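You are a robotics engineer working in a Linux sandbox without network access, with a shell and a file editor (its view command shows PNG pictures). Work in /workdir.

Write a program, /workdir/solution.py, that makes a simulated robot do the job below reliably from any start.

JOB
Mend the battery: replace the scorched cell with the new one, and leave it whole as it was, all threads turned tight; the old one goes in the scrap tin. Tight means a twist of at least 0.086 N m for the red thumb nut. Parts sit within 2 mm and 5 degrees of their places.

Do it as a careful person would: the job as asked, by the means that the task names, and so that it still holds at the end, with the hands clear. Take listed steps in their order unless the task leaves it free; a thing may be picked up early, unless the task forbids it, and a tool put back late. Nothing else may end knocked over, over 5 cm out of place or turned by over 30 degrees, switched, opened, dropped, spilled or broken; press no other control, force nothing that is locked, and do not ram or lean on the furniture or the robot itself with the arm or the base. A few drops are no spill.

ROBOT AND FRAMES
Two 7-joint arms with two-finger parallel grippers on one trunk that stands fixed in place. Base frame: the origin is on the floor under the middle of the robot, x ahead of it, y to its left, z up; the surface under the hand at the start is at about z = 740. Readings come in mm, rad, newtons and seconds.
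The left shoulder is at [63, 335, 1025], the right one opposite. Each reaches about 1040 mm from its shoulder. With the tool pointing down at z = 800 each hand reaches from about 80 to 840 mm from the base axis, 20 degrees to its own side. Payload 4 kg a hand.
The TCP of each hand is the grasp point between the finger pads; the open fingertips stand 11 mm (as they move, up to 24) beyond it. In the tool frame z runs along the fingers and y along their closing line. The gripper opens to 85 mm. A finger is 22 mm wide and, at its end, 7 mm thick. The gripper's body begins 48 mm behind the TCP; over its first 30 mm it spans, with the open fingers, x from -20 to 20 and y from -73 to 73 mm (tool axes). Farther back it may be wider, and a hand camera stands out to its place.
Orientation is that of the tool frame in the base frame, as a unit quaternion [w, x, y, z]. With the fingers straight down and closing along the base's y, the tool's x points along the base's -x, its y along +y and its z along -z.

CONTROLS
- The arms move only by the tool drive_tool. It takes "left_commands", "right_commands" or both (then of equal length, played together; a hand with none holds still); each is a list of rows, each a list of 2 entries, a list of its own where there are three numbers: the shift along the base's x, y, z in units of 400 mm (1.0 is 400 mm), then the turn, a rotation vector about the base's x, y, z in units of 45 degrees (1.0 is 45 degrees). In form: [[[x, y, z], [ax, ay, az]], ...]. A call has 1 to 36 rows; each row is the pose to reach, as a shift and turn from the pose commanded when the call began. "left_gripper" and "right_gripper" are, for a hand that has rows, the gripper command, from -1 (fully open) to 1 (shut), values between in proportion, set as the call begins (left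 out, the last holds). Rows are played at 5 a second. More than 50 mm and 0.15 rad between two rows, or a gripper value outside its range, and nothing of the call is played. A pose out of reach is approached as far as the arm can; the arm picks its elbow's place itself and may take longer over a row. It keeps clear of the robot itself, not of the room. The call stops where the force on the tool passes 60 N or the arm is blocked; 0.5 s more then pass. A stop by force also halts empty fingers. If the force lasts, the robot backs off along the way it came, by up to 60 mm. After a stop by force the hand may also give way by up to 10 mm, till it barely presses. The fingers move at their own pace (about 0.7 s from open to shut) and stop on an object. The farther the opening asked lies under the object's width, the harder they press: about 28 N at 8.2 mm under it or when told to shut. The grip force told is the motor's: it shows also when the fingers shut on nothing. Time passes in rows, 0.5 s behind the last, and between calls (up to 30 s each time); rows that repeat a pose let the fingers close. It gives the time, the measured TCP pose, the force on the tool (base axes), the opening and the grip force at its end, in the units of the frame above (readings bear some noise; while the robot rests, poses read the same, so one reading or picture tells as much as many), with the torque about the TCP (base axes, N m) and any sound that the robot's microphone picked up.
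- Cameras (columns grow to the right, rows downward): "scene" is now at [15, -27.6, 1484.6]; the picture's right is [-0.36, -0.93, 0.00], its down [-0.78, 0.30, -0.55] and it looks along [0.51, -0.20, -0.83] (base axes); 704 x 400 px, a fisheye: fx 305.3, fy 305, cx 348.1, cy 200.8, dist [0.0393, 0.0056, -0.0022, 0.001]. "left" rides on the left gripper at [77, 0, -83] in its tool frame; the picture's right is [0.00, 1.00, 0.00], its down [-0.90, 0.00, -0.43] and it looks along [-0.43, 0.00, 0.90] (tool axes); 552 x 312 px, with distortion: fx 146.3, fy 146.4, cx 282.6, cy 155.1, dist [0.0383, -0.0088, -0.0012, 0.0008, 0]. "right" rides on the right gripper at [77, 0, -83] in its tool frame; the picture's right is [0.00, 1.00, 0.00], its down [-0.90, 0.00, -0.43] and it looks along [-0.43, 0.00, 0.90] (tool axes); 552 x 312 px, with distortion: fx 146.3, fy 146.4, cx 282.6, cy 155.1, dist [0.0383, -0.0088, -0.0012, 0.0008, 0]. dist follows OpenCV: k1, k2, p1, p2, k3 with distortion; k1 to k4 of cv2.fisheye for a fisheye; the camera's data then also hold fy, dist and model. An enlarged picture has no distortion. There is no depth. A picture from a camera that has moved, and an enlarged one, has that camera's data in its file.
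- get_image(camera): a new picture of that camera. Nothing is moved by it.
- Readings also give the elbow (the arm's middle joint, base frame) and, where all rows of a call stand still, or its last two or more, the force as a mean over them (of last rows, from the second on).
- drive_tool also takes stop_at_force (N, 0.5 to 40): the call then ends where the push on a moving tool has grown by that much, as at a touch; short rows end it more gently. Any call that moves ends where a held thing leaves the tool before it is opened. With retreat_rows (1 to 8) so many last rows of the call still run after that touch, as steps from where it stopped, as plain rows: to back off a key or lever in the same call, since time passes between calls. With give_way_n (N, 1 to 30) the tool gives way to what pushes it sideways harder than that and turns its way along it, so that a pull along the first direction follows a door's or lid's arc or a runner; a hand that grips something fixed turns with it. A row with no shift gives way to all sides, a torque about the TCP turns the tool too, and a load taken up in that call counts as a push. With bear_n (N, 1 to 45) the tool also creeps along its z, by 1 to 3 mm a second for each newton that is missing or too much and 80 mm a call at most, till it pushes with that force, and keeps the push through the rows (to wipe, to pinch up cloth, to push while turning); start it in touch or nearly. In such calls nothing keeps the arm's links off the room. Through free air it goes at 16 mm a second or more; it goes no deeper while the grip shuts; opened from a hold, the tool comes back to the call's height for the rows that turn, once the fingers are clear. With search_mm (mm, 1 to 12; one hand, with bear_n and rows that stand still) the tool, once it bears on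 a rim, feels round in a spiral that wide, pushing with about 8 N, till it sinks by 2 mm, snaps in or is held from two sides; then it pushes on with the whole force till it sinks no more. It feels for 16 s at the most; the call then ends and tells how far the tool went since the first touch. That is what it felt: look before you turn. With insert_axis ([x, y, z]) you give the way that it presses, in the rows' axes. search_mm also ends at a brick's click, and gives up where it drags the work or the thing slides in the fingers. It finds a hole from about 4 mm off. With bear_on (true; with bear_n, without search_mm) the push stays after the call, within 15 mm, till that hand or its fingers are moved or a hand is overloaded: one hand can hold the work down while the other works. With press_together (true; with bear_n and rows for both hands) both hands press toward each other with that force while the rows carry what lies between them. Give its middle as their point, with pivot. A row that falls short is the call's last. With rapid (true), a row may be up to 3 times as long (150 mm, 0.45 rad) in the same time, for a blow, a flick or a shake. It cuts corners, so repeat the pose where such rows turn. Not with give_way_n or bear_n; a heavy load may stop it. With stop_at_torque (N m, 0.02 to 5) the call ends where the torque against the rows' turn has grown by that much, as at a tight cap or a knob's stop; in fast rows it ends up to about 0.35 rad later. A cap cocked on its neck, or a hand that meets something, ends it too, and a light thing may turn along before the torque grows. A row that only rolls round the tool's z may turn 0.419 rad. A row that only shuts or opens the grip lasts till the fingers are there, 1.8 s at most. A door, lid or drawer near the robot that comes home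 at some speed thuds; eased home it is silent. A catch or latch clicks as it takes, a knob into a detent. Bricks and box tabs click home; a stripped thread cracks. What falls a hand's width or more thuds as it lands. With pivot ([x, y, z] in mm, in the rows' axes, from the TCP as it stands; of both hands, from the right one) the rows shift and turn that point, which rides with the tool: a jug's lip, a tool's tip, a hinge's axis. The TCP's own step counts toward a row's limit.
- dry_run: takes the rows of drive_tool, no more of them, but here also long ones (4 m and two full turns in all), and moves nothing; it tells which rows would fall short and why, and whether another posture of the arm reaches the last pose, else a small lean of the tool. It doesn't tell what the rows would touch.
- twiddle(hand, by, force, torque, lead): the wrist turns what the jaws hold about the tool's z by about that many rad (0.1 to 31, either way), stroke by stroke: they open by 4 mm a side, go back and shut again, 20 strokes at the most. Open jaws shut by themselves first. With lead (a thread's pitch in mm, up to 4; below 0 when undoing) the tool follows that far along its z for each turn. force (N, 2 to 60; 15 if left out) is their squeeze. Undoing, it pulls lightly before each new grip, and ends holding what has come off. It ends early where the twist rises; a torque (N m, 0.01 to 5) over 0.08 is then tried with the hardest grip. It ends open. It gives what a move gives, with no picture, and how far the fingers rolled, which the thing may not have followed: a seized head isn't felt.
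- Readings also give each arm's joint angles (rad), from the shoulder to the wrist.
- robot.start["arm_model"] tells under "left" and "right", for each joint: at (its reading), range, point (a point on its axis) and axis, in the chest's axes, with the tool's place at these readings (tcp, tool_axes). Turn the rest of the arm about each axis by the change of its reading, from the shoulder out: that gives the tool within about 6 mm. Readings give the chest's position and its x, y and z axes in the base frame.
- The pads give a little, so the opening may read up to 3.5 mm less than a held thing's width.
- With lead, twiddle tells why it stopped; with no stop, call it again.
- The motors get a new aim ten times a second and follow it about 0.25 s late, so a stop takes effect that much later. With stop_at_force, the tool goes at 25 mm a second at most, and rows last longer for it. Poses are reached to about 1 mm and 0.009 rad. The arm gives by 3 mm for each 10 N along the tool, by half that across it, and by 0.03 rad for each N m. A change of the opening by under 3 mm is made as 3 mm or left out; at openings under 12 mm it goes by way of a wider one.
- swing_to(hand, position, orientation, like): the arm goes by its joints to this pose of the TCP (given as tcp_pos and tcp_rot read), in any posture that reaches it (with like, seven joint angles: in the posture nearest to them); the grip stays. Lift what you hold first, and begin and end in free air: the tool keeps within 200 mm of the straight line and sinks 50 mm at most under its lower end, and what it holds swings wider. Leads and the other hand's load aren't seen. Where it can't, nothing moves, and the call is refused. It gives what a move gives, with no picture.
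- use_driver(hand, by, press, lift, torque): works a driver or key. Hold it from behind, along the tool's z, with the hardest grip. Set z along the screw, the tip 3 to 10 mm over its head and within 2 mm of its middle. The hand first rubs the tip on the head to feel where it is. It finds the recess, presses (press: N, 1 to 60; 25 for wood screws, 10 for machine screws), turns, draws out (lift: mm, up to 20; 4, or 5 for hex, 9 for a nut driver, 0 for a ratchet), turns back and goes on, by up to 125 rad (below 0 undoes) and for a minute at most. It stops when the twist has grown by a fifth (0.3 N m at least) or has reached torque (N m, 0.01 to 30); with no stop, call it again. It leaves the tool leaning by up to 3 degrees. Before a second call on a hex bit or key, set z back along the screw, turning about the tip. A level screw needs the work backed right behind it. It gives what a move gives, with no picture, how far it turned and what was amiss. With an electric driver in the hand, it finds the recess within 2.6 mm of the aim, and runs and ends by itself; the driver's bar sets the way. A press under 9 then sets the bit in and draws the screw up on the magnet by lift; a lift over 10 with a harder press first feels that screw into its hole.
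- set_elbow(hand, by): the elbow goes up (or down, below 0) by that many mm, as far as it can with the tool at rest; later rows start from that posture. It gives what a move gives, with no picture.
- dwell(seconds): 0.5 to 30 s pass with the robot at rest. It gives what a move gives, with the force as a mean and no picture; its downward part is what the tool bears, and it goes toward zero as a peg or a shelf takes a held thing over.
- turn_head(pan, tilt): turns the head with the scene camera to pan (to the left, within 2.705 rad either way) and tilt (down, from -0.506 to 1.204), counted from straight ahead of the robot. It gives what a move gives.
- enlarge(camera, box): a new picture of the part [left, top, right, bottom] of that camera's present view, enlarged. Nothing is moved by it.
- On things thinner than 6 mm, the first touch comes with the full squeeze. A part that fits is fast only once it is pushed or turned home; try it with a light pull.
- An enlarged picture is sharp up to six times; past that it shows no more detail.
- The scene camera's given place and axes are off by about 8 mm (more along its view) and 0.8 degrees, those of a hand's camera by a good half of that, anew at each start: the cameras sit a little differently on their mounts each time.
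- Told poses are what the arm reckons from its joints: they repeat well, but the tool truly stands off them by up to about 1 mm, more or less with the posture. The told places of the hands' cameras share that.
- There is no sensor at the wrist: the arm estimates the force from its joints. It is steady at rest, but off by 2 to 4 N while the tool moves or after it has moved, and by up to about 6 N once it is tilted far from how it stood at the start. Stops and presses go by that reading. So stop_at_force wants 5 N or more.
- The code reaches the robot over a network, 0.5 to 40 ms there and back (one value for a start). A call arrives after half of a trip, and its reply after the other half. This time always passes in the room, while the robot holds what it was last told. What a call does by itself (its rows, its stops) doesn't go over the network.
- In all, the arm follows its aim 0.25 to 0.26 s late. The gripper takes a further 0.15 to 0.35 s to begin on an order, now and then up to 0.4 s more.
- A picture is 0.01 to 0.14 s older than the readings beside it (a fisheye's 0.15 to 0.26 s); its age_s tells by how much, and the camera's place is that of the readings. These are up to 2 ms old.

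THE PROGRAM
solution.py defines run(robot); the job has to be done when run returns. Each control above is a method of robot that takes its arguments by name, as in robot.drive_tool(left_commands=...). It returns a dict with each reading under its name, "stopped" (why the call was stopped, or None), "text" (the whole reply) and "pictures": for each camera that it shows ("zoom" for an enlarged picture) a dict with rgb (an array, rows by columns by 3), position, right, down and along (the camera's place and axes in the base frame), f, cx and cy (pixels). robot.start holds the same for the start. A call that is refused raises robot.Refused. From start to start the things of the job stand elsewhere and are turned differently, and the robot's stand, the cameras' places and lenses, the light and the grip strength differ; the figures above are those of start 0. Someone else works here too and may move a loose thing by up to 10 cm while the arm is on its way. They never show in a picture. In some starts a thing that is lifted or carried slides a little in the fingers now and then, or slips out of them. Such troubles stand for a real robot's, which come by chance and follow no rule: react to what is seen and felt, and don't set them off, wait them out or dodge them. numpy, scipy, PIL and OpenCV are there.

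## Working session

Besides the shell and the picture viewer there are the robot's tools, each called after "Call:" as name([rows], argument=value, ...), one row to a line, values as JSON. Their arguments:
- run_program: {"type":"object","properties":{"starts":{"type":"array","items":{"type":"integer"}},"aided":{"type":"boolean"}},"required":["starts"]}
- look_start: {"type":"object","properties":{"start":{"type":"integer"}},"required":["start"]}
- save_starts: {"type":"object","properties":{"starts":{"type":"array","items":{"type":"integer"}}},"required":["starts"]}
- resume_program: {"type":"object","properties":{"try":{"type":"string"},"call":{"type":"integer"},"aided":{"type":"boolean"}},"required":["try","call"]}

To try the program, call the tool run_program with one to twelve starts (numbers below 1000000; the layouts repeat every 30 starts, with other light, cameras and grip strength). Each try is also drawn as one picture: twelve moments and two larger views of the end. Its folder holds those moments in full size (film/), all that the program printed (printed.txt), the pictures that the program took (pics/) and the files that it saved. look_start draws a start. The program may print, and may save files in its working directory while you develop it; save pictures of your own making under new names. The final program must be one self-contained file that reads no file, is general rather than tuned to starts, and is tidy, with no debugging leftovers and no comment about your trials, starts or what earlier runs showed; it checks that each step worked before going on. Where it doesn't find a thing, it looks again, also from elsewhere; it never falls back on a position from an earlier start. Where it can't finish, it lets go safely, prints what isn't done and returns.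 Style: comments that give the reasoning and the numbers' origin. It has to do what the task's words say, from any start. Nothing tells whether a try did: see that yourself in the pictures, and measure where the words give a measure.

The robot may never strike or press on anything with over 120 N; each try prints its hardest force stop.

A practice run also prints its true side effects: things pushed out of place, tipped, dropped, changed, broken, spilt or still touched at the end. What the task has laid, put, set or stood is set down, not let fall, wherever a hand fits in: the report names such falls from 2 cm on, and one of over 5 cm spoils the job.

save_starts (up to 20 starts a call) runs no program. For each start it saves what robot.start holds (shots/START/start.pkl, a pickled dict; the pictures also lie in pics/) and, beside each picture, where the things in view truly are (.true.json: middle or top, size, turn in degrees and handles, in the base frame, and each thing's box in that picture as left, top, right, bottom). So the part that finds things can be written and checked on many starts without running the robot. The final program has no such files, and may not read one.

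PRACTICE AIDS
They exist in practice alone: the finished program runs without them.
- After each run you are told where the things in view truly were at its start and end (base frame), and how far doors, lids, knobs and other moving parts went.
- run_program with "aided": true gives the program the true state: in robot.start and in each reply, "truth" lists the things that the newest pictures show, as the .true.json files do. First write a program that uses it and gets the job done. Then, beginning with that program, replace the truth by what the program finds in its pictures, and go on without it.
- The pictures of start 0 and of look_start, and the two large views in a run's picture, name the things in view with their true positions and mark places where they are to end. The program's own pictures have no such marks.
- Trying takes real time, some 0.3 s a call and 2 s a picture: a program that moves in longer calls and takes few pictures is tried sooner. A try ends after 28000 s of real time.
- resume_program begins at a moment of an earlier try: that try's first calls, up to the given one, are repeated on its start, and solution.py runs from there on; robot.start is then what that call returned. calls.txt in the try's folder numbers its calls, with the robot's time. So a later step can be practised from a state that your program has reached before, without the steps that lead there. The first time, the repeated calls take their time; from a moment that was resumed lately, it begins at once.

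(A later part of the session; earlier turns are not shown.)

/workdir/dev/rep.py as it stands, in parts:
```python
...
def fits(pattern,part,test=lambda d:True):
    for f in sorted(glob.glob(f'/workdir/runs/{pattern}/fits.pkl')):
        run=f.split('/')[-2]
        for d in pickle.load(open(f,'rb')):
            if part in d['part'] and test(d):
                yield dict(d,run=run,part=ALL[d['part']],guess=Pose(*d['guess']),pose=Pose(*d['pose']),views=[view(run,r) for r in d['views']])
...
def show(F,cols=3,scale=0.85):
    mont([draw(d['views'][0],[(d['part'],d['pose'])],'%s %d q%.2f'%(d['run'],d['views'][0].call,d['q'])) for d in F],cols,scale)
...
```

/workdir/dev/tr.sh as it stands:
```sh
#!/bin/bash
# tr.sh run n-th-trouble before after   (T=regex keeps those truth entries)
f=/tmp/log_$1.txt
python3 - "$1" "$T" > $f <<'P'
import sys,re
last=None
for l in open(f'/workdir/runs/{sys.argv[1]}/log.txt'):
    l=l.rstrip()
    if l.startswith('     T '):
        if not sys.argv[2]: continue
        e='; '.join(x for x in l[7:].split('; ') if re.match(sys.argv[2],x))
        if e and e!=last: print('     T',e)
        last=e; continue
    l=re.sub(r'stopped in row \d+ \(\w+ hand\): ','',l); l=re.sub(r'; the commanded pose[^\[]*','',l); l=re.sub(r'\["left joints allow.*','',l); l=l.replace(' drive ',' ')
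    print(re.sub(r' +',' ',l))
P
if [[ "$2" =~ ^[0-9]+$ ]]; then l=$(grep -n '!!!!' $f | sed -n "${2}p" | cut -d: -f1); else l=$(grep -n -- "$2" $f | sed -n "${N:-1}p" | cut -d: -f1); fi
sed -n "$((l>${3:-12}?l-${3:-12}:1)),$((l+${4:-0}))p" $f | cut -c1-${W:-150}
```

Call:
run_program(starts=[92,115,118,91,93,97,99,104], aided=true)

```text
start 92: the program ran to its end; ended at 840 s after 505 calls; force stops 0; side effects: none; picture: runs/031_start92/film.png
truly, at the start (base frame, mm): battery case middle [418.0, -406.0, 772.0], turned -102.0 degrees; battery case lid middle [418.0, -406.0, 797.0], turned -102.0 degrees; cell middle [573.0, -406.0, 759.0], turned -19.0 degrees; red thumb nut middle [431.0, -345.0, 793.0], turned -102.0 degrees; red thumb nut middle [405.0, -466.0, 793.0], turned -102.0 degrees; scrap tin top [411.0, -618.0, 754.0], turned -74.0 degrees; label middle [475.0, -190.0, 816.0], turned -90.0 degrees; label feeder middle [536.0, -190.0, 777.0], turned -90.0 degrees; mailer right back ear middle [462.0, -60.0, 741.0], turned to 0.0 degrees (shut 90.0, open 0.0); mailer right outer wall middle [375.0, -70.0, 741.0], turned to -0.0 degrees (shut 90.0, open 0.0); mailer right wall top middle [375.0, -105.0, 741.0], turned to 0.0 degrees (shut 90.0, open 0.0); mailer right inner wall middle [375.0, -139.0, 741.0], turned to 0.0 degrees (shut 90.0, open 0.0); mailer right lid wing middle [550.0, -50.0, 741.0], turned to 0.0 degrees (shut 90.0, open 0.0); mailer back wall middle [463.0, 50.0, 741.0], turned to -0.0 degrees (shut 90.0, open 0.0); microcontroller middle [375.0, -212.0, 748.0], turned -4.0 degrees; mailer middle [375.0, 50.0, 741.0], turned -90.0 degrees
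truly, at the end (base frame, mm): battery case middle [409.0, -414.0, 772.0], turned -101.0 degrees; white clamp bar middle [408.0, -414.0, 779.0], turned -101.0 degrees; battery case lid middle [409.0, -415.0, 797.0], turned -101.0 degrees; cell middle [409.0, -414.0, 765.0], turned -101.0 degrees; red thumb nut middle [396.0, -512.0, 756.0], turned 83.0 degrees; red thumb nut middle [330.0, -386.0, 756.0], turned 95.0 degrees; scrap tin top [411.0, -619.0, 754.0], turned -74.0 degrees; green kit board middle [439.0, -479.0, 748.0], turned -91.0 degrees; scrap tin middle [411.0, -619.0, 761.0], turned -74.0 degrees; microcontroller middle [375.0, -212.0, 748.0], turned -4.0 degrees; label middle [475.0, -190.0, 816.0], turned -90.0 degrees; label feeder middle [536.0, -190.0, 777.0], turned -90.0 degrees; mailer right inner wall middle [375.0, -139.0, 741.0], turned to 0.0 degrees (shut 90.0, open 0.0); mailer middle [375.0, 50.0, 741.0], turned -90.0 degrees; mailer left outer wall middle [375.0, 170.0, 741.0], turned to -0.0 degrees (shut 90.0, open 0.0); mailer right wall top middle [375.0, -105.0, 741.0], turned to 0.0 degrees (shut 90.0, open 0.0)
truly, parts that move: mailer right back ear turns from 90 (shut) to 0 (open) degrees: 0 at the start, 0 to 0 on the way, 0 at the end; mailer right outer wall turns from 90 (shut) to 0 (open) degrees: -0 at the start, -0 to -0 on the way, -0 at the end; mailer right wall top turns from 90 (shut) to 0 (open) degrees: 0 at the start, 0 to 0 on the way, 0 at the end; mailer right inner wall turns from 90 (shut) to 0 (open) degrees: 0 at the start, 0 to 0 on the way, 0 at the end; mailer right lid wing turns from 90 (shut) to 0 (open) degrees: 0 at the start, 0 to 0 on the way, 0 at the end; mailer back wall turns from 90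 (shut) to 0 (open) degrees: -0 at the start, -0 to -0 on the way, -0 at the end; mailer left outer wall turns from 90 (shut) to 0 (open) degrees: -0 at the start, -0 to -0 on the way, -0 at the end; mailer front wall turns from 90 (shut) to 0 (open) degrees: 0 at the start, 0 to 0 on the way, 0 at the end
plan 0 [('lid', 1, 'carry', 0.3), ('scorched cell', 1, 'lift', 70), ('lid', 3, 'carry', 0.5)]
take off the lid: it slipped out of the fingers (forced)
put the scorched cell in the tin: it slipped out of the fingers (forced)
put on the lid: it slipped out of the fingers (forced)
The battery is mended.

start 115: the program ran to its end; ended at 765 s after 461 calls; force stops 0; side effects: none; picture: runs/031_start115/film.png
truly, at the start (base frame, mm): battery case middle [400.0, -446.0, 772.0], turned -64.0 degrees; battery case lid middle [400.0, -446.0, 797.0], turned -64.0 degrees; cell middle [566.0, -313.0, 759.0], turned 6.0 degrees; red thumb nut middle [373.0, -390.0, 793.0], turned -64.0 degrees; red thumb nut middle [427.0, -502.0, 793.0], turned -64.0 degrees; scrap tin top [527.0, -504.0, 754.0], turned -89.0 degrees; label middle [475.0, -140.0, 816.0], turned -90.0 degrees; scrap tin middle [527.0, -504.0, 761.0], turned -89.0 degrees; mailer right wall top middle [375.0, -55.0, 741.0], turned to 0.0 degrees (shut 90.0, open 0.0); mailer right outer wall middle [375.0, -20.0, 741.0], turned to -0.0 degrees (shut 90.0, open 0.0); mailer right inner wall middle [375.0, -89.0, 741.0], turned to 0.0 degrees (shut 90.0, open 0.0); mailer right front ear middle [288.0, -10.0, 741.0], turned to -0.0 degrees (shut 90.0, open 0.0); mailer right back ear middle [462.0, -10.0, 741.0], turned to 0.0 degrees (shut 90.0, open 0.0); microcontroller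 middle [375.0, -162.0, 748.0], turned -4.0 degrees; label feeder middle [536.0, -140.0, 777.0], turned -90.0 degrees; mailer middle [375.0, 100.0, 741.0], turned -90.0 degrees
truly, at the end (base frame, mm): battery case middle [396.0, -451.0, 772.0], turned -62.0 degrees; white clamp bar middle [396.0, -452.0, 779.0], turned -61.0 degrees; battery case lid middle [396.0, -450.0, 797.0], turned -61.0 degrees; cell middle [396.0, -451.0, 765.0], turned -62.0 degrees; red thumb nut middle [476.0, -409.0, 756.0], turned 68.0 degrees; red thumb nut middle [350.0, -514.0, 756.0], turned 34.0 degrees; scorched cell middle [526.0, -505.0, 763.0], turned 178.0 degrees; scrap tin top [526.0, -504.0, 754.0], turned -89.0 degrees; green kit board middle [425.0, -405.0, 748.0], turned -89.0 degrees; scrap tin middle [526.0, -504.0, 761.0], turned -89.0 degrees; battery leaflet middle [702.0, -438.0, 873.0], turned -92.0 degrees; microcontroller middle [375.0, -162.0, 748.0], turned -4.0 degrees; mailer middle [375.0, 100.0, 741.0], turned -90.0 degrees; label middle [475.0, -140.0, 816.0], turned -90.0 degrees; mailer front wall middle [287.0, 100.0, 741.0], turned to 0.0 degrees (shut 90.0, open 0.0); mailer back wall middle [463.0, 100.0, 741.0], turned to -0.0 degrees (shut 90.0, open 0.0)
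truly, parts that move: mailer right wall top turns from 90 (shut) to 0 (open) degrees: 0 at the start, 0 to 0 on the way, 0 at the end; mailer right outer wall turns from 90 (shut) to 0 (open) degrees: -0 at the start, -0 to -0 on the way, -0 at the end; mailer right inner wall turns from 90 (shut) to 0 (open) degrees: 0 at the start, 0 to 0 on the way, 0 at the end; mailer right front ear turns from 90 (shut) to 0 (open) degrees: -0 at the start, -0 to -0 on the way, -0 at the end; mailer right back ear turns from 90 (shut) to 0 (open) degrees: 0 at the start, 0 to 0 on the way, 0 at the end; mailer front wall turns from 90 (shut) to 0 (open) degrees: 0 at the start, 0 to 0 on the way, 0 at the end; mailer back wall turns from 90 (shut) to 0 (open) degrees: -0 at the start, -0 to -0 on the way, -0 at the end; mailer left outer wall turns from 90 (shut) to 0 (open) degrees: -0 at the start, -0 to -0 on the way, -0 at the end
plan 1 [('lid', 1, 'lift', 38), ('new cell', 1, 'lift', 70), ('lid', 3, 'carry', 0.8)]
take off the lid: it slipped out of the fingers (forced)
fit the new cell: it slipped out of the fingers (forced)
put on the lid: it slipped out of the fingers (forced)
The battery is mended.

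start 118: the program ran to its end; ended at 487 s after 311 calls; force stops 0; side effects: none; picture: runs/031_start118/film.png
truly, at the start (base frame, mm): battery case middle [425.0, -537.0, 772.0], turned -98.0 degrees; battery case lid middle [425.0, -537.0, 797.0], turned -98.0 degrees; cell middle [376.0, -397.0, 759.0], turned -51.0 degrees; red thumb nut middle [433.0, -475.0, 793.0], turned -98.0 degrees; red thumb nut middle [416.0, -598.0, 793.0], turned -98.0 degrees; scrap tin top [537.0, -481.0, 754.0], turned 100.0 degrees; label middle [475.0, -240.0, 816.0], turned -90.0 degrees; scrap tin middle [537.0, -481.0, 761.0], turned 100.0 degrees; green kit board middle [435.0, -514.0, 748.0], turned -84.0 degrees; mailer right back ear middle [462.0, -110.0, 741.0], turned to 0.0 degrees (shut 90.0, open 0.0); mailer back wall middle [463.0, 0.0, 741.0], turned to -0.0 degrees (shut 90.0, open 0.0); mailer right outer wall middle [375.0, -120.0, 741.0], turned to -0.0 degrees (shut 90.0, open 0.0); mailer right lid wing middle [550.0, -100.0, 741.0], turned to 0.0 degrees (shut 90.0, open 0.0); mailer right wall top middle [375.0, -155.0, 741.0], turned to 0.0 degrees (shut 90.0, open 0.0); label feeder middle [536.0, -240.0, 777.0], turned -90.0 degrees; mailer middle [375.0, 0.0, 741.0], turned -90.0 degrees
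truly, at the end (base frame, mm): battery case middle [430.0, -540.0, 772.0], turned -95.0 degrees; white clamp bar middle [430.0, -540.0, 779.0], turned -95.0 degrees; battery case lid middle [360.0, -532.0, 783.0], turned -95.0 degrees; cell middle [433.0, -504.0, 765.0], turned -95.0 degrees; cell middle [375.0, -395.0, 759.0], turned -51.0 degrees; cell middle [427.0, -576.0, 765.0], turned -95.0 degrees; red thumb nut middle [435.0, -430.0, 756.0], turned 86.0 degrees; red thumb nut middle [402.0, -646.0, 756.0], turned 65.0 degrees; scorched cell middle [430.0, -540.0, 765.0], turned -95.0 degrees; scrap tin top [537.0, -481.0, 754.0], turned 100.0 degrees; green kit board middle [435.0, -514.0, 748.0], turned -84.0 degrees; scrap tin middle [537.0, -481.0, 761.0], turned 100.0 degrees; mailer left outer wall middle [375.0, 120.0, 741.0], turned to -0.0 degrees (shut 90.0, open 0.0); mailer left wall top middle [375.0, 155.0, 741.0], turned to 0.0 degrees (shut 90.0, open 0.0); mailer left front ear middle [288.0, 110.0, 741.0], turned to -0.0 degrees (shut 90.0, open 0.0); mailer left back ear middle [462.0, 110.0, 741.0], turned to 0.0 degrees (shut 90.0, open 0.0)
truly, parts that move: mailer right back ear turns from 90 (shut) to 0 (open) degrees: 0 at the start, 0 to 0 on the way, 0 at the end; mailer back wall turns from 90 (shut) to 0 (open) degrees: -0 at the start, -0 to -0 on the way, -0 at the end; mailer right outer wall turns from 90 (shut) to 0 (open) degrees: -0 at the start, -0 to -0 on the way, -0 at the end; mailer right lid wing turns from 90 (shut) to 0 (open) degrees: 0 at the start, 0 to 0 on the way, 0 at the end; mailer right wall top turns from 90 (shut) to 0 (open) degrees: 0 at the start, 0 to 0 on the way, 0 at the end; mailer left outer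 wall turns from 90 (shut) to 0 (open) degrees: -0 at the start, -0 to -0 on the way, -0 at the end; mailer left wall top turns from 90 (shut) to 0 (open) degrees: 0 at the start, 0 to 0 on the way, 0 at the end; mailer left front ear turns from 90 (shut) to 0 (open) degrees: -0 at the start, -0 to -0 on the way, -0 at the end
plan 0 [('lid', 1, 'carry', 0.3), ('scorched cell', 1, 'lift', 70), ('lid', 3, 'carry', 0.5)]
take off the lid: it slipped out of the fingers (forced)
take off the lid: something is in the fingers' way
take off the lid: something is in the fingers' way
take off the lid: something is in the fingers' way
take off the lid: something is in the fingers' way
Not done: take off the lid; take off the clamp bar; put the scorched cell in the tin; fit the new cell; put on the clamp bar; put on the lid

start 91: the program ran to its end; ended at 741 s after 463 calls; force stops 0; side effects: none; picture: runs/031_start91/film.png
truly, at the start (base frame, mm): battery case middle [404.0, -343.0, 772.0], turned -77.0 degrees; battery case lid middle [404.0, -343.0, 797.0], turned -77.0 degrees; cell middle [545.0, -385.0, 759.0], turned -144.0 degrees; red thumb nut middle [390.0, -283.0, 793.0], turned -77.0 degrees; red thumb nut middle [417.0, -404.0, 793.0], turned -77.0 degrees; scrap tin top [389.0, -548.0, 754.0], turned -42.0 degrees; label middle [475.0, -140.0, 816.0], turned -90.0 degrees; scrap tin middle [389.0, -548.0, 761.0], turned -42.0 degrees; mailer right wall top middle [375.0, -55.0, 741.0], turned to 0.0 degrees (shut 90.0, open 0.0); mailer right outer wall middle [375.0, -20.0, 741.0], turned to -0.0 degrees (shut 90.0, open 0.0); mailer right inner wall middle [375.0, -89.0, 741.0], turned to 0.0 degrees (shut 90.0, open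 0.0); mailer right front ear middle [288.0, -10.0, 741.0], turned to -0.0 degrees (shut 90.0, open 0.0); mailer right back ear middle [462.0, -10.0, 741.0], turned to 0.0 degrees (shut 90.0, open 0.0); microcontroller middle [375.0, -162.0, 748.0], turned -4.0 degrees; label feeder middle [536.0, -140.0, 777.0], turned -90.0 degrees; green kit board middle [424.0, -421.0, 748.0], turned -102.0 degrees
truly, at the end (base frame, mm): battery case middle [395.0, -343.0, 772.0], turned -75.0 degrees; white clamp bar middle [394.0, -343.0, 779.0], turned -75.0 degrees; battery case lid middle [314.0, -398.0, 771.0], turned -78.0 degrees; cell middle [385.0, -308.0, 765.0], turned -75.0 degrees; cell middle [395.0, -343.0, 765.0], turned -75.0 degrees; cell middle [404.0, -378.0, 765.0], turned -75.0 degrees; red thumb nut middle [482.0, -309.0, 756.0], turned 139.0 degrees; red thumb nut middle [338.0, -438.0, 757.0], turned 79.0 degrees; scorched cell middle [389.0, -549.0, 763.0], turned -132.0 degrees; scrap tin top [388.0, -548.0, 754.0], turned -42.0 degrees; green kit board middle [424.0, -421.0, 748.0], turned -102.0 degrees; scrap tin middle [388.0, -548.0, 761.0], turned -42.0 degrees; mailer middle [375.0, 100.0, 741.0], turned -90.0 degrees; mailer front wall middle [287.0, 100.0, 741.0], turned to 0.0 degrees (shut 90.0, open 0.0); mailer back wall middle [463.0, 100.0, 741.0], turned to -0.0 degrees (shut 90.0, open 0.0); mailer right outer wall middle [375.0, -20.0, 741.0], turned to -0.0 degrees (shut 90.0, open 0.0)
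truly, parts that move: mailer right wall top turns from 90 (shut) to 0 (open) degrees: 0 at the start, 0 to 0 on the way, 0 at the end; mailer right outer wall turns from 90 (shut) to 0 (open) degrees: -0 at the start, -0 to -0 on the way, -0 at the end; mailer right inner wall turns from 90 (shut) to 0 (open) degrees: 0 at the start, 0 to 0 on the way, 0 at the end; mailer right front ear turns from 90 (shut) to 0 (open) degrees: -0 at the start, -0 to -0 on the way, -0 at the end; mailer right back ear turns from 90 (shut) to 0 (open) degrees: 0 at the start, 0 to 0 on the way, 0 at the end; mailer front wall turns from 90 (shut) to 0 (open) degrees: 0 at the start, 0 to 0 on the way, 0 at the end; mailer back wall turns from 90 (shut) to 0 (open) degrees: -0 at the start, -0 to -0 on the way, -0 at the end; mailer left outer wall turns from 90 (shut) to 0 (open) degrees: -0 at the start, -0 to -0 on the way, -0 at the end
plan 1 [('lid', 1, 'lift', 38), ('new cell', 1, 'lift', 70), ('lid', 3, 'carry', 0.8)]
take off the lid: it slipped out of the fingers (forced)
fit the new cell: it slipped out of the fingers (forced)
put on the lid: it slipped out of the fingers (forced)
put on the lid: something is in the fingers' way
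put on the lid: something is in the fingers' way
put on the lid: something is in the fingers' way
put on the lid: something is in the fingers' way
Not done: put on the lid

start 93: the program ran to its end; ended at 765 s after 459 calls; force stops 0; side effects: none; picture: runs/031_start93/film.png
truly, at the start (base frame, mm): battery case middle [462.0, -509.0, 772.0], turned -86.0 degrees; battery case lid middle [462.0, -509.0, 797.0], turned -86.0 degrees; cell middle [528.0, -358.0, 759.0], turned -127.0 degrees; red thumb nut middle [458.0, -448.0, 793.0], turned -86.0 degrees; red thumb nut middle [466.0, -571.0, 793.0], turned -86.0 degrees; scrap tin top [583.0, -601.0, 754.0], turned 115.0 degrees; mailer front wall middle [387.0, 0.0, 741.0], turned to 0.0 degrees (shut 90.0, open 0.0); scrap tin middle [583.0, -601.0, 761.0], turned 115.0 degrees; green kit board middle [522.0, -506.0, 748.0], turned -92.0 degrees; mailer right front ear middle [388.0, -110.0, 741.0], turned to -0.0 degrees (shut 90.0, open 0.0); mailer middle [475.0, 0.0, 741.0], turned -90.0 degrees; mailer left front ear middle [388.0, 110.0, 741.0], turned to -0.0 degrees (shut 90.0, open 0.0); mailer right outer wall middle [475.0, -120.0, 741.0], turned to -0.0 degrees (shut 90.0, open 0.0); mailer right wall top middle [475.0, -155.0, 741.0], turned to 0.0 degrees (shut 90.0, open 0.0); mailer left outer wall middle [475.0, 120.0, 741.0], turned to -0.0 degrees (shut 90.0, open 0.0); mailer back wall middle [563.0, 0.0, 741.0], turned to -0.0 degrees (shut 90.0, open 0.0)
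truly, at the end (base frame, mm): battery case middle [456.0, -511.0, 772.0], turned -85.0 degrees; white clamp bar middle [456.0, -512.0, 779.0], turned -85.0 degrees; battery case lid middle [456.0, -511.0, 797.0], turned -85.0 degrees; cell middle [456.0, -512.0, 765.0], turned -85.0 degrees; red thumb nut middle [464.0, -625.0, 756.0], turned 85.0 degrees; red thumb nut middle [435.0, -405.0, 756.0], turned 93.0 degrees; scorched cell middle [581.0, -602.0, 763.0], turned -153.0 degrees; scrap tin top [581.0, -602.0, 754.0], turned 116.0 degrees; green kit board middle [522.0, -506.0, 748.0], turned -92.0 degrees; scrap tin middle [581.0, -602.0, 761.0], turned 116.0 degrees; microcontroller middle [475.0, -262.0, 748.0], turned -4.0 degrees; label middle [575.0, -240.0, 816.0], turned -90.0 degrees; mailer left front ear middle [388.0, 110.0, 741.0], turned to -0.0 degrees (shut 90.0, open 0.0); mailer front wall middle [387.0, 0.0, 741.0], turned to 0.0 degrees (shut 90.0, open 0.0); mailer left outer wall middle [475.0, 120.0, 741.0], turned to -0.0 degrees (shut 90.0, open 0.0); label feeder middle [636.0, -240.0, 777.0], turned -90.0 degrees
truly, parts that move: mailer front wall turns from 90 (shut) to 0 (open) degrees: 0 at the start, 0 to 0 on the way, 0 at the end; mailer right front ear turns from 90 (shut) to 0 (open) degrees: -0 at the start, -0 to -0 on the way, -0 at the end; mailer left front ear turns from 90 (shut) to 0 (open) degrees: -0 at the start, -0 to -0 on the way, -0 at the end; mailer right outer wall turns from 90 (shut) to 0 (open) degrees: -0 at the start, -0 to -0 on the way, -0 at the end; mailer right wall top turns from 90 (shut) to 0 (open) degrees: 0 at the start, 0 to 0 on the way, 0 at the end; mailer left outer wall turns from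 90 (shut) to 0 (open) degrees: -0 at the start, -0 to -0 on the way, -0 at the end; mailer back wall turns from 90 (shut) to 0 (open) degrees: -0 at the start, -0 to -0 on the way, -0 at the end; mailer left wall top turns from 90 (shut) to 0 (open) degrees: 0 at the start, 0 to 0 on the way, 0 at the end
plan 1 [('lid', 1, 'lift', 38), ('new cell', 1, 'lift', 70), ('lid', 3, 'carry', 0.8)]
take off the lid: it slipped out of the fingers (forced)
fit the new cell: it slipped out of the fingers (forced)
put on the lid: it slipped out of the fingers (forced)
The battery is mended.

start 97: the program ran to its end; ended at 501 s after 299 calls; force stops 0; side effects: none; picture: runs/031_start97/film.png
truly, at the start (base frame, mm): battery case middle [370.0, -423.0, 772.0], turned -76.0 degrees; battery case lid middle [370.0, -423.0, 797.0], turned -76.0 degrees; cell middle [491.0, -317.0, 759.0], turned -84.0 degrees; red thumb nut middle [355.0, -363.0, 793.0], turned -76.0 degrees; red thumb nut middle [385.0, -483.0, 793.0], turned -76.0 degrees; scrap tin top [492.0, -441.0, 754.0], turned -90.0 degrees; label middle [475.0, -140.0, 816.0], turned -90.0 degrees; label feeder middle [536.0, -140.0, 777.0], turned -90.0 degrees; scrap tin middle [492.0, -441.0, 761.0], turned -90.0 degrees; mailer right lid wing middle [550.0, 0.0, 741.0], turned to 0.0 degrees (shut 90.0, open 0.0); mailer right back ear middle [462.0, -10.0, 741.0], turned to 0.0 degrees (shut 90.0, open 0.0); mailer lid middle [549.0, 100.0, 741.0], turned to -0.0 degrees (shut 90.0, open 0.0); green kit board middle [406.0, -416.0, 748.0], turned -84.0 degrees; mailer back wall middle [463.0, 100.0, 741.0], turned to -0.0 degrees (shut 90.0, open 0.0); mailer leaflet middle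 [786.0, 100.0, 873.0], turned -90.0 degrees; battery leaflet middle [731.0, -438.0, 873.0], turned -82.0 degrees
truly, at the end (base frame, mm): battery case middle [368.0, -415.0, 772.0], turned -73.0 degrees; white clamp bar middle [368.0, -414.0, 779.0], turned -73.0 degrees; battery case lid middle [357.0, -510.0, 794.0], turned -143.0 degrees; cell middle [358.0, -381.0, 765.0], turned -73.0 degrees; cell middle [491.0, -317.0, 759.0], turned -84.0 degrees; cell middle [379.0, -449.0, 765.0], turned -73.0 degrees; red thumb nut middle [443.0, -369.0, 756.0], turned 159.0 degrees; red thumb nut middle [292.0, -422.0, 756.0], turned 5.0 degrees; scorched cell middle [368.0, -415.0, 765.0], turned -73.0 degrees; scrap tin top [492.0, -441.0, 754.0], turned -90.0 degrees; green kit board middle [406.0, -416.0, 748.0], turned -84.0 degrees; scrap tin middle [492.0, -441.0, 761.0], turned -90.0 degrees; mailer middle [375.0, 100.0, 741.0], turned -90.0 degrees; mailer front wall middle [287.0, 100.0, 741.0], turned to 0.0 degrees (shut 90.0, open 0.0); mailer back wall middle [463.0, 100.0, 741.0], turned to -0.0 degrees (shut 90.0, open 0.0); mailer right outer wall middle [375.0, -20.0, 741.0], turned to -0.0 degrees (shut 90.0, open 0.0)
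truly, parts that move: mailer right lid wing turns from 90 (shut) to 0 (open) degrees: 0 at the start, 0 to 0 on the way, 0 at the end; mailer right back ear turns from 90 (shut) to 0 (open) degrees: 0 at the start, 0 to 0 on the way, 0 at the end; mailer lid turns from 90 (shut) to 0 (open) degrees: -0 at the start, -0 to -0 on the way, -0 at the end; mailer back wall turns from 90 (shut) to 0 (open) degrees: -0 at the start, -0 to -0 on the way, -0 at the end; mailer front wall turns from 90 (shut) to 0 (open) degrees: 0 at the start, 0 to 0 on the way, 0 at the end; mailer left outer wall turns from 90 (shut) to 0 (open) degrees: -0 at the start, -0 to -0 on the way, -0 at the end; mailer right outer wall turns from 90 (shut) to 0 (open) degrees: -0 at the start, -0 to -0 on the way, -0 at the end; mailer left back ear turns from 90 (shut) to 0 (open) degrees: 0 at the start, 0 to 0 on the way, 0 at the end
plan 2 [('lid', 1, 'carry', 0.6), ('clamp bar', 1, 'lift', 50), ('scorched cell', 1, 'lift', 55), ('lid', 3, 'carry', 0.25)]
take off the lid: it slipped out of the fingers (forced)
take off the lid: there is no room for the hand
take off the lid: there is no room for the hand
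take off the lid: there is no room for the hand
take off the lid: there is no room for the hand
Not done: take off the lid; take off the clamp bar; put the scorched cell in the tin; fit the new cell; put on the clamp bar; put on the lid

start 99: the program ran to its end; ended at 1358 s after 928 calls; force stops 0; side effects: none; picture: runs/031_start99/film.png
truly, at the start (base frame, mm): battery case middle [430.0, -461.0, 772.0], turned -96.0 degrees; battery case lid middle [430.0, -461.0, 797.0], turned -96.0 degrees; cell middle [497.0, -616.0, 759.0], turned 179.0 degrees; red thumb nut middle [436.0, -399.0, 793.0], turned -96.0 degrees; red thumb nut middle [423.0, -523.0, 793.0], turned -96.0 degrees; scrap tin top [588.0, -524.0, 754.0], turned -140.0 degrees; green kit board middle [474.0, -474.0, 748.0], turned -91.0 degrees; label middle [525.0, -190.0, 816.0], turned -90.0 degrees; mailer right outer wall middle [425.0, -70.0, 741.0], turned to -0.0 degrees (shut 90.0, open 0.0); mailer right wall top middle [425.0, -105.0, 741.0], turned to 0.0 degrees (shut 90.0, open 0.0); scrap tin middle [588.0, -524.0, 761.0], turned -140.0 degrees; mailer right back ear middle [512.0, -60.0, 741.0], turned to 0.0 degrees (shut 90.0, open 0.0); mailer right inner wall middle [425.0, -139.0, 741.0], turned to 0.0 degrees (shut 90.0, open 0.0); label feeder middle [586.0, -190.0, 777.0], turned -90.0 degrees; mailer right front ear middle [338.0, -60.0, 741.0], turned to -0.0 degrees (shut 90.0, open 0.0); microcontroller middle [425.0, -212.0, 748.0], turned -4.0 degrees
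truly, at the end (base frame, mm): battery case middle [423.0, -457.0, 772.0], turned -96.0 degrees; white clamp bar middle [423.0, -456.0, 779.0], turned -96.0 degrees; battery case lid middle [290.0, -535.0, 759.0], turned -125.0 degrees; cell middle [426.0, -421.0, 765.0], turned -96.0 degrees; cell middle [422.0, -457.0, 765.0], turned -96.0 degrees; cell middle [419.0, -493.0, 765.0], turned -96.0 degrees; red thumb nut middle [426.0, -346.0, 756.0], turned 93.0 degrees; red thumb nut middle [510.0, -434.0, 756.0], turned 155.0 degrees; scorched cell middle [589.0, -523.0, 763.0], turned -52.0 degrees; scrap tin top [586.0, -522.0, 754.0], turned -141.0 degrees; green kit board middle [474.0, -474.0, 748.0], turned -91.0 degrees; scrap tin middle [586.0, -522.0, 761.0], turned -141.0 degrees; mailer front wall middle [337.0, 50.0, 741.0], turned to 0.0 degrees (shut 90.0, open 0.0); mailer middle [425.0, 50.0, 741.0], turned -90.0 degrees; battery leaflet middle [823.0, -421.0, 873.0], turned -91.0 degrees; mailer left front ear middle [338.0, 160.0, 741.0], turned to -0.0 degrees (shut 90.0, open 0.0)
truly, parts that move: mailer right outer wall turns from 90 (shut) to 0 (open) degrees: -0 at the start, -0 to -0 on the way, -0 at the end; mailer right wall top turns from 90 (shut) to 0 (open) degrees: 0 at the start, 0 to 0 on the way, 0 at the end; mailer right back ear turns from 90 (shut) to 0 (open) degrees: 0 at the start, 0 to 0 on the way, 0 at the end; mailer right inner wall turns from 90 (shut) to 0 (open) degrees: 0 at the start, 0 to 0 on the way, 0 at the end; mailer right front ear turns from 90 (shut) to 0 (open) degrees: -0 at the start, -0 to -0 on the way, -0 at the end; mailer front wall turns from 90 (shut) to 0 (open) degrees: 0 at the start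, 0 to 0 on the way, 0 at the end; mailer left front ear turns from 90 (shut) to 0 (open) degrees: -0 at the start, -0 to -0 on the way, -0 at the end; mailer left outer wall turns from 90 (shut) to 0 (open) degrees: -0 at the start, -0 to -0 on the way, -0 at the end
plan 0 [('lid', 1, 'carry', 0.3), ('scorched cell', 1, 'lift', 70), ('lid', 3, 'carry', 0.5)]
take off the lid: it slipped out of the fingers (forced)
put the scorched cell in the tin: it slipped out of the fingers (forced)
put on the lid: the lid is no longer where it was seen
put on the lid: the lid is no longer where it was seen
put on the lid: the lid is no longer where it was seen
put on the lid: the lid is no longer where it was seen
put on the lid: it slipped out of the fingers (forced)
let go: the right hand did not arrive: it is held up or out of reach
let go: the lid was not found
let go: the right hand did not arrive: it is held up or out of reach
let go: the right hand did not arrive: it is held up or out of reach
let go: the lid was not found
Not done: put on the lid

start 104: the program ran to its end; ended at 526 s after 315 calls; force stops 0; side effects: none; picture: runs/031_start104/film.png
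truly, at the start (base frame, mm): battery case middle [443.0, -512.0, 772.0], turned -72.0 degrees; battery case lid middle [443.0, -512.0, 797.0], turned -72.0 degrees; cell middle [488.0, -325.0, 759.0], turned 8.0 degrees; red thumb nut middle [424.0, -453.0, 793.0], turned -72.0 degrees; red thumb nut middle [463.0, -571.0, 793.0], turned -72.0 degrees; scrap tin top [583.0, -484.0, 754.0], turned -175.0 degrees; mailer right front ear middle [338.0, -60.0, 741.0], turned to -0.0 degrees (shut 90.0, open 0.0); mailer right outer wall middle [425.0, -70.0, 741.0], turned to -0.0 degrees (shut 90.0, open 0.0); mailer front wall middle [337.0, 50.0, 741.0], turned to 0.0 degrees (shut 90.0, open 0.0); mailer middle [425.0, 50.0, 741.0], turned -90.0 degrees; mailer right wall top middle [425.0, -105.0, 741.0], turned to 0.0 degrees (shut 90.0, open 0.0); label middle [525.0, -190.0, 816.0], turned -90.0 degrees; mailer right inner wall middle [425.0, -139.0, 741.0], turned to 0.0 degrees (shut 90.0, open 0.0); mailer right back ear middle [512.0, -60.0, 741.0], turned to 0.0 degrees (shut 90.0, open 0.0); mailer back wall middle [513.0, 50.0, 741.0], turned to -0.0 degrees (shut 90.0, open 0.0); mailer left front ear middle [338.0, 160.0, 741.0], turned to -0.0 degrees (shut 90.0, open 0.0)
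truly, at the end (base frame, mm): battery case middle [435.0, -508.0, 772.0], turned -71.0 degrees; white clamp bar middle [435.0, -508.0, 779.0], turned -71.0 degrees; battery case lid middle [534.0, -578.0, 782.0], turned -137.0 degrees; cell middle [424.0, -474.0, 765.0], turned -71.0 degrees; cell middle [490.0, -325.0, 759.0], turned 8.0 degrees; cell middle [447.0, -542.0, 765.0], turned -71.0 degrees; red thumb nut middle [421.0, -405.0, 756.0], turned 98.0 degrees; red thumb nut middle [393.0, -608.0, 756.0], turned 45.0 degrees; scorched cell middle [435.0, -508.0, 765.0], turned -71.0 degrees; scrap tin top [583.0, -484.0, 754.0], turned -175.0 degrees; green kit board middle [505.0, -479.0, 748.0], turned -88.0 degrees; scrap tin middle [583.0, -484.0, 761.0], turned -175.0 degrees; mailer front wall middle [337.0, 50.0, 741.0], turned to 0.0 degrees (shut 90.0, open 0.0); mailer left front ear middle [338.0, 160.0, 741.0], turned to -0.0 degrees (shut 90.0, open 0.0); mailer middle [425.0, 50.0, 741.0], turned -90.0 degrees; mailer left outer wall middle [425.0, 170.0, 741.0], turned to -0.0 degrees (shut 90.0, open 0.0)
truly, parts that move: mailer right front ear turns from 90 (shut) to 0 (open) degrees: -0 at the start, -0 to -0 on the way, -0 at the end; mailer right outer wall turns from 90 (shut) to 0 (open) degrees: -0 at the start, -0 to -0 on the way, -0 at the end; mailer front wall turns from 90 (shut) to 0 (open) degrees: 0 at the start, 0 to 0 on the way, 0 at the end; mailer right wall top turns from 90 (shut) to 0 (open) degrees: 0 at the start, 0 to 0 on the way, 0 at the end; mailer right inner wall turns from 90 (shut) to 0 (open) degrees: 0 at the start, 0 to 0 on the way, 0 at the end; mailer right back ear turns from 90 (shut) to 0 (open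) degrees: 0 at the start, 0 to 0 on the way, 0 at the end; mailer back wall turns from 90 (shut) to 0 (open) degrees: -0 at the start, -0 to -0 on the way, -0 at the end; mailer left front ear turns from 90 (shut) to 0 (open) degrees: -0 at the start, -0 to -0 on the way, -0 at the end
plan 2 [('lid', 1, 'carry', 0.6), ('clamp bar', 1, 'lift', 50), ('scorched cell', 1, 'lift', 55), ('lid', 3, 'carry', 0.25)]
take off the lid: it slipped out of the fingers (forced)
take off the lid: there is no room for the hand
take off the lid: there is no room for the hand
take off the lid: there is no room for the hand
take off the lid: there is no room for the hand
Not done: take off the lid; take off the clamp bar; put the scorched cell in the tin; fit the new cell; put on the clamp bar; put on the lid
```

```bash
cd /workdir; T='lid' W=130 dev/tr.sh 031_start99 "no longer" 14 22 | grep -v "fit board"
```

```text
 < lower 0.30010925806004707
 off [0.5 0. 0.3]
 409 724s r 422.6 -455.6 801.8 y83.8 t0.5 w22.8 F [-1.1 0.7 1.1] j7 -65 ey -374
 410 725s r 422.1 -455.3 855.6 y83.8 t0.5 w22.8 F [-0.6 0.9 0.4] j7 -68 ey -359
==== 9 put on the lid attempt 0 call 410 t 725.3
 > find lid
 411 729s r 388.5 -624.0 855.8 y-35.1 t0.3 w85.2 F [-0.2 1.6 1.2] j7 -142 ey -389
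 fit lid [412] 387.8 -623.2 750.0 y-170.4 t0.0 d [ 0.6 -0.7 0. ] q0.64
 < find 387.8 -623.2 750.0 y-170.4 t0.0
 > pick lid 387.8 -623.2 750.0 y-170.4 t0.0
 413 731s r 388.2 -622.7 856.3 y9.6 t0.1 w27.2 F [-0.4 1.7 -0.5] j7 -105 ey -410
 414 734s r 387.9 -623.0 791.7 y9.6 t0.1 w27.2 F [0. 1.8 1.3] j7 -100 ey -437 g9.0
 415 736s r 387.3 -623.2 782.2 y9.6 t0.1 w27.2 F [-0.4 1.2 1.8] j7 -100 ey -441 g9.0
 fit lid [416] 388.1 -624.0 750.0 y-170.5 t0.0 d [-0.2 0.9 0. ] q0.31
!!!! TROUBLE 416 pick the lid is no longer where it was seen
 417 737s r 387.4 -623.3 782.4 y9.6 t0.1 w27.2 F [-0.5 1.2 1.8] j7 -100 ey -441
 418 739s r 387.8 -623.5 856.3 y9.5 t0.2 w27.2 F [-0.5 1.7 0.4] j7 -105 ey -409
==== 9 put on the lid attempt 1 call 418 t 738.6
 > find lid
 419 740s r 475.2 -474.2 855.7 y9.3 t0.3 w85.2 F [-1.2 1.4 0.6] j7 -128 ey -317
 420 742s r 475.7 -474.9 856.0 y-35.4 t0.1 w85.2 F [-0.2 1.9 1.3] j7 -164 ey -283
 421 744s r 387.4 -622.7 855.8 y-35.3 t0.1 w85.2 F [-0.2 2.2 1.1] j7 -142 ey -388
 fit lid [422] 387.6 -623.4 750.0 y-170.4 t0.0 d [0.2 0.2 0. ] q0.65
 < find 387.6 -623.4 750.0 y-170.4 t0.0
 > pick lid 387.6 -623.4 750.0 y-170.4 t0.0
 423 746s r 387.9 -623.7 856.5 y9.6 t0.3 w27.2 F [-0.8 0.3 0.7] j7 -105 ey -411
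 424 750s r 387.3 -623.2 791.5 y9.5 t0.4 w27.2 F [-0.8 1.3 2. ] j7 -101 ey -437 g9.0
 425 751s r 387.2 -623.5 782.1 y9.5 t0.3 w27.2 F [-0.5 1.4 1.4] j7 -100 ey -442 g9.0
 fit lid [426] 388.2 -624.2 750.0 y-170.4 t0.0 d [-0.4 0.8 0. ] q0.29
!!!! TROUBLE 426 pick the lid is no longer where it was seen
 427 752s r 387.3 -623.5 782.3 y9.5 t0.3 w27.2 F [-0.5 1.3 1.5] j7 -100 ey -442
 428 754s r 387.6 -623.4 856.0 y9.5 t0.3 w27.2 F [-1.1 0.7 0.6] j7 -105 ey -410
==== 9 put on the lid attempt 2 call 428 t 753.5
 > find lid
 429 755s r 475.4 -474.3 855.7 y9.4 t0.2 w85.2 F [-2. 1.2 0.6] j7 -128 ey -319
 430 757s r 475.3 -474.6 856.2 y-35.4 t0.2 w85.2 F [-0.4 2.3 1.1] j7 -164 ey -285
 431 759s r 388.0 -623.5 855.7 y-35.4 t0.2 w85.2 F [-0.4 1.9 0.1] j7 -143 ey -390
```

```bash
cd /workdir; for s in 118 91; do echo == $s; T='lid' W=140 dev/tr.sh 031_start$s "fingers' way" 9 0; done;  for s in 97 104; do echo == $s; T='lid' W=140 dev/tr.sh 031_start$s "no room" 9 0; done
```

```text
== 118
 fit lid [267] 370.9 -532.0 750.0 y-94.7 t0.0 d [-0.6 6.9 0. ] q0.77
 268 439s r 434.4 -537.8 855.6 y85.4 t0.2 w85.1 F [ 0.1 -0.4 1.1] j7 -68 ey -446
 fit lid [267, 269] 366.9 -532.4 770.8 y-95.2 t30.2 fallen q0.85
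 < find 366.9 -532.4 770.8 y-95.2 t30.2
 > pick lid 366.9 -532.4 770.8 y-95.2 t30.2
 270 442s r 318.1 -529.9 856.6 y84.4 t29.9 w27.2 F [ 1.7 -0.5 -1.8] j7 -23 ey -519
 271 443s r set_e 318.3 -529.8 856.5 y84.4 t29.9 w27.2 F [ 1.6 -0.5 -1.8] j7 -23 ey -519 ['right hand out of reach, approached as far as the
 272 444s r 322.7 -530.7 849.0 y84.4 t29.9 w27.2 F [1. 0. 0.1] j7 -8 ey -537 g9.0 ['right hand out of reach, approached as far as the arm ca
 273 445s r 322.4 -530.3 889.3 y84.4 t29.8 w27.2 F [ 1.1 1.4 -0.6] j7 -10 ey -461
!!!! TROUBLE 273 pick something is in the fingers' way
== 91
 415 679s r 391.0 -377.8 855.7 y105.2 t0.2 w85.2 F [0.8 1.6 0.8] j7 -67 ey -361
 fit lid [414, 416] 315.3 -398.7 756.9 y-77.3 t11.0 fallen q0.73
 < find 315.3 -398.7 756.9 y-77.3 t11.0
 > pick lid 315.3 -398.7 756.9 y-77.3 t11.0
 417 681s r 305.8 -393.6 856.3 y103.0 t10.0 w27.1 F [1.6 2.1 2.4] j7 -63 ey -358 ['right hand out of reach, approached as far as the arm can
 418 685s r 298.5 -395.7 857.4 y102.4 t10.6 w27.1 F [0.7 2.1 2.3] j7 -135 ey -557
 419 686s r set_e 298.5 -395.7 857.5 y102.4 t10.6 w27.1 F [0.6 2. 2. ] j7 -135 ey -556 ['right hand out of reach, approached as far as the a
 420 687s r 298.4 -395.7 857.4 y102.4 t10.6 w27.1 F [0.8 2. 2.4] j7 -135 ey -556 g9.0 ['right hand out of reach, approached as far as the ar
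 421 688s r 298.8 -395.5 916.5 y102.4 t10.7 w27.1 F [2.1 2.1 2.5] j7 -122 ey -562
!!!! TROUBLE 421 pick something is in the fingers' way
== 97
 253 426s r 316.0 -448.1 855.8 y42.5 t0.1 w85.1 F [ 2.2 0.6 -0.7] j7 -111 ey -378
 fit lid [252, 254] 357.0 -503.9 780.5 y-138.4 t23.6 fallen q0.91
 < find 357.0 -503.9 780.5 y-138.4 t23.6
 > pick lid 357.0 -503.9 780.5 y-138.4 t23.6
 255 429s r 404.7 -414.6 856.2 y42.3 t0.2 w27.1 F [0.8 2.1 0.6] j7 -122 ey -367
 256 430s r 403.8 -414.2 855.9 y41.6 t24.0 w27.1 F [2.2 1.2 1.2] j7 -96 ey -465
 257 436s r 358.1 -529.0 856.8 y42.4 t23.8 w27.1 F [ 1.7 -0.1 1.3] j7 -84 ey -515 g9.0 ['the right forearm leant on something, up to 34 N', 
 258 437s r 359.9 -530.3 856.0 y41.4 t23.5 w27.1 F [-0.2 1.2 1.7] j7 -85 ey -513 ['the right forearm leant on something, up to 34 N', 'harde
 259 439s r 403.7 -414.3 855.8 y41.7 t23.5 w27.1 F [0.1 1.1 1.4] j7 -96 ey -465 ['hardest press of base, trunk or arm so far: 34 N']
!!!! TROUBLE 259 pick there is no room for the hand
== 104
 258 443s r 558.7 -590.0 856.1 y43.2 t28.4 w26.9 F [-1.3 1.7 0.3] j7 -102 ey -522 g9.0 STOP the arm was blocked['the right forearm leant on 
 259 444s r 563.3 -591.4 856.2 y44.0 t28.1 w26.9 F [0. 1.7 1.7] j7 -102 ey -524 g9.0 STOP the arm was blocked (forearm on something outside)
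 260 446s r 565.6 -590.9 856.3 y44.3 t28.3 w26.9 F [1.4 1.9 0.8] j7 -102 ey -525 g9.0 STOP the arm was blocked (forearm on something outside
 261 447s r 567.1 -591.4 856.0 y44.6 t28.2 w26.9 F [-0.3 1.6 1.4] j7 -102 ey -526 g9.0 STOP the arm was blocked (forearm on something outsid
 262 448s r 570.7 -589.7 856.4 y45.4 t28.5 w26.9 F [ 1.8 0.4 -0.5] j7 -102 ey -528 g9.0 STOP the arm was blocked (forearm on something outsi
 263 450s r 568.6 -590.6 856.1 y44.7 t28.5 w26.9 F [0.1 0.1 0. ] j7 -102 ey -528 g9.0 ['the right forearm leant on something, up to 56 N', '
 264 451s r 558.9 -589.1 855.1 y43.4 t28.6 w26.9 F [1. 0.3 0.1] j7 -102 ey -523 ['the right forearm leant on something, up to 56 N', 'hardes
 265 452s r 500.4 -488.1 855.2 y41.9 t27.9 w26.9 F [0.1 1.1 0. ] j7 -102 ey -447 ['the right forearm leant on something, up to 20 N', 'harde
 266 453s r 505.8 -480.1 856.1 y42.9 t28.5 w26.9 F [1.3 1.2 0.1] j7 -102 ey -443 ['hardest press of base, trunk or arm so far: 61 N', 'stops
!!!! TROUBLE 266 pick there is no room for the hand
```

```bash
cd /workdir; cat > /tmp/a.py <<'EOF'
exec(open('/workdir/dev/rep.py').read())
show(list(fits('031_start99','lid',lambda d:d['views'][0][0] in (412,416))),2,1.2)
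EOF
python3 /tmp/a.py;  T='lid' W=150 dev/tr.sh 031_start99 "did not arrive" 14 0 | grep -v "fit board"
```

```text
 502 859s r 609.7 -207.9 855.9 y29.7 t0.0 w84.8 F [-1. 0.7 -0.9] j7 -145 ey -187
 fit lid [503] 622.0 -209.3 740.0 y180.0 t0.9 d [-12. 1.2 -0. ] q0.53
 504 860s r 610.4 -278.9 856.1 y30.3 t0.2 w84.8 F [0.2 0.8 0.5] j7 -137 ey -227
 fit lid [503, 505] 622.0 -209.3 741.7 y180.0 t2.5 fallen q0.44
 506 865s r 237.6 -416.0 855.6 y87.0 t0.3 w84.8 F [-0.2 1.2 1.1] j7 -71 ey -367 ['right hand out of reach, approached as far as the arm can: row 12 (r
 507 869s r 221.4 -422.0 856.7 y90.2 t0.2 w84.8 F [0. 1.5 1. ] j7 -121 ey -541
 508 870s r set_e 221.6 -422.1 856.8 y90.2 t0.2 w84.8 F [0. 1.5 1. ] j7 -121 ey -540 ['right hand out of reach, approached as far as the arm can: row 
 fit lid [509] 210.0 -419.5 750.0 y-88.9 t0.0 d [ -2.5 -10. 0. ] q0.28
 510 871s r 289.0 -419.8 855.4 y90.2 t0.1 w84.8 F [-0.1 0.8 0.8] j7 -125 ey -557
 511 873s r set_e 288.6 -419.7 855.5 y90.2 t0.1 w84.8 F [-0.4 1. 0.9] j7 -86 ey -415 ['right hand out of reach, approached as far as the arm can: row 
 fit lid [509, 512] 213.7 -413.3 745.7 y-90.0 t13.5 fallen q0.36
 513 875s r 231.1 -414.7 855.9 y90.2 t0.1 w84.8 F [-0.1 1.2 0.8] j7 -81 ey -398 ['right hand out of reach, approached as far as the arm can: row 2 (ro
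 514 876s r 229.9 -414.4 856.3 y89.6 t0.2 w84.8 F [-0.1 0.9 0.7] j7 -94 ey -431 ['right hand out of reach, approached as far as the arm can: row 1 (ro
 515 877s r 287.9 -419.5 855.4 y90.2 t0.1 w84.8 F [-1.1 1. 0.6] j7 -103 ey -469
!!!! TROUBLE 515 find the right hand did not arrive: it is held up or out of reach
```

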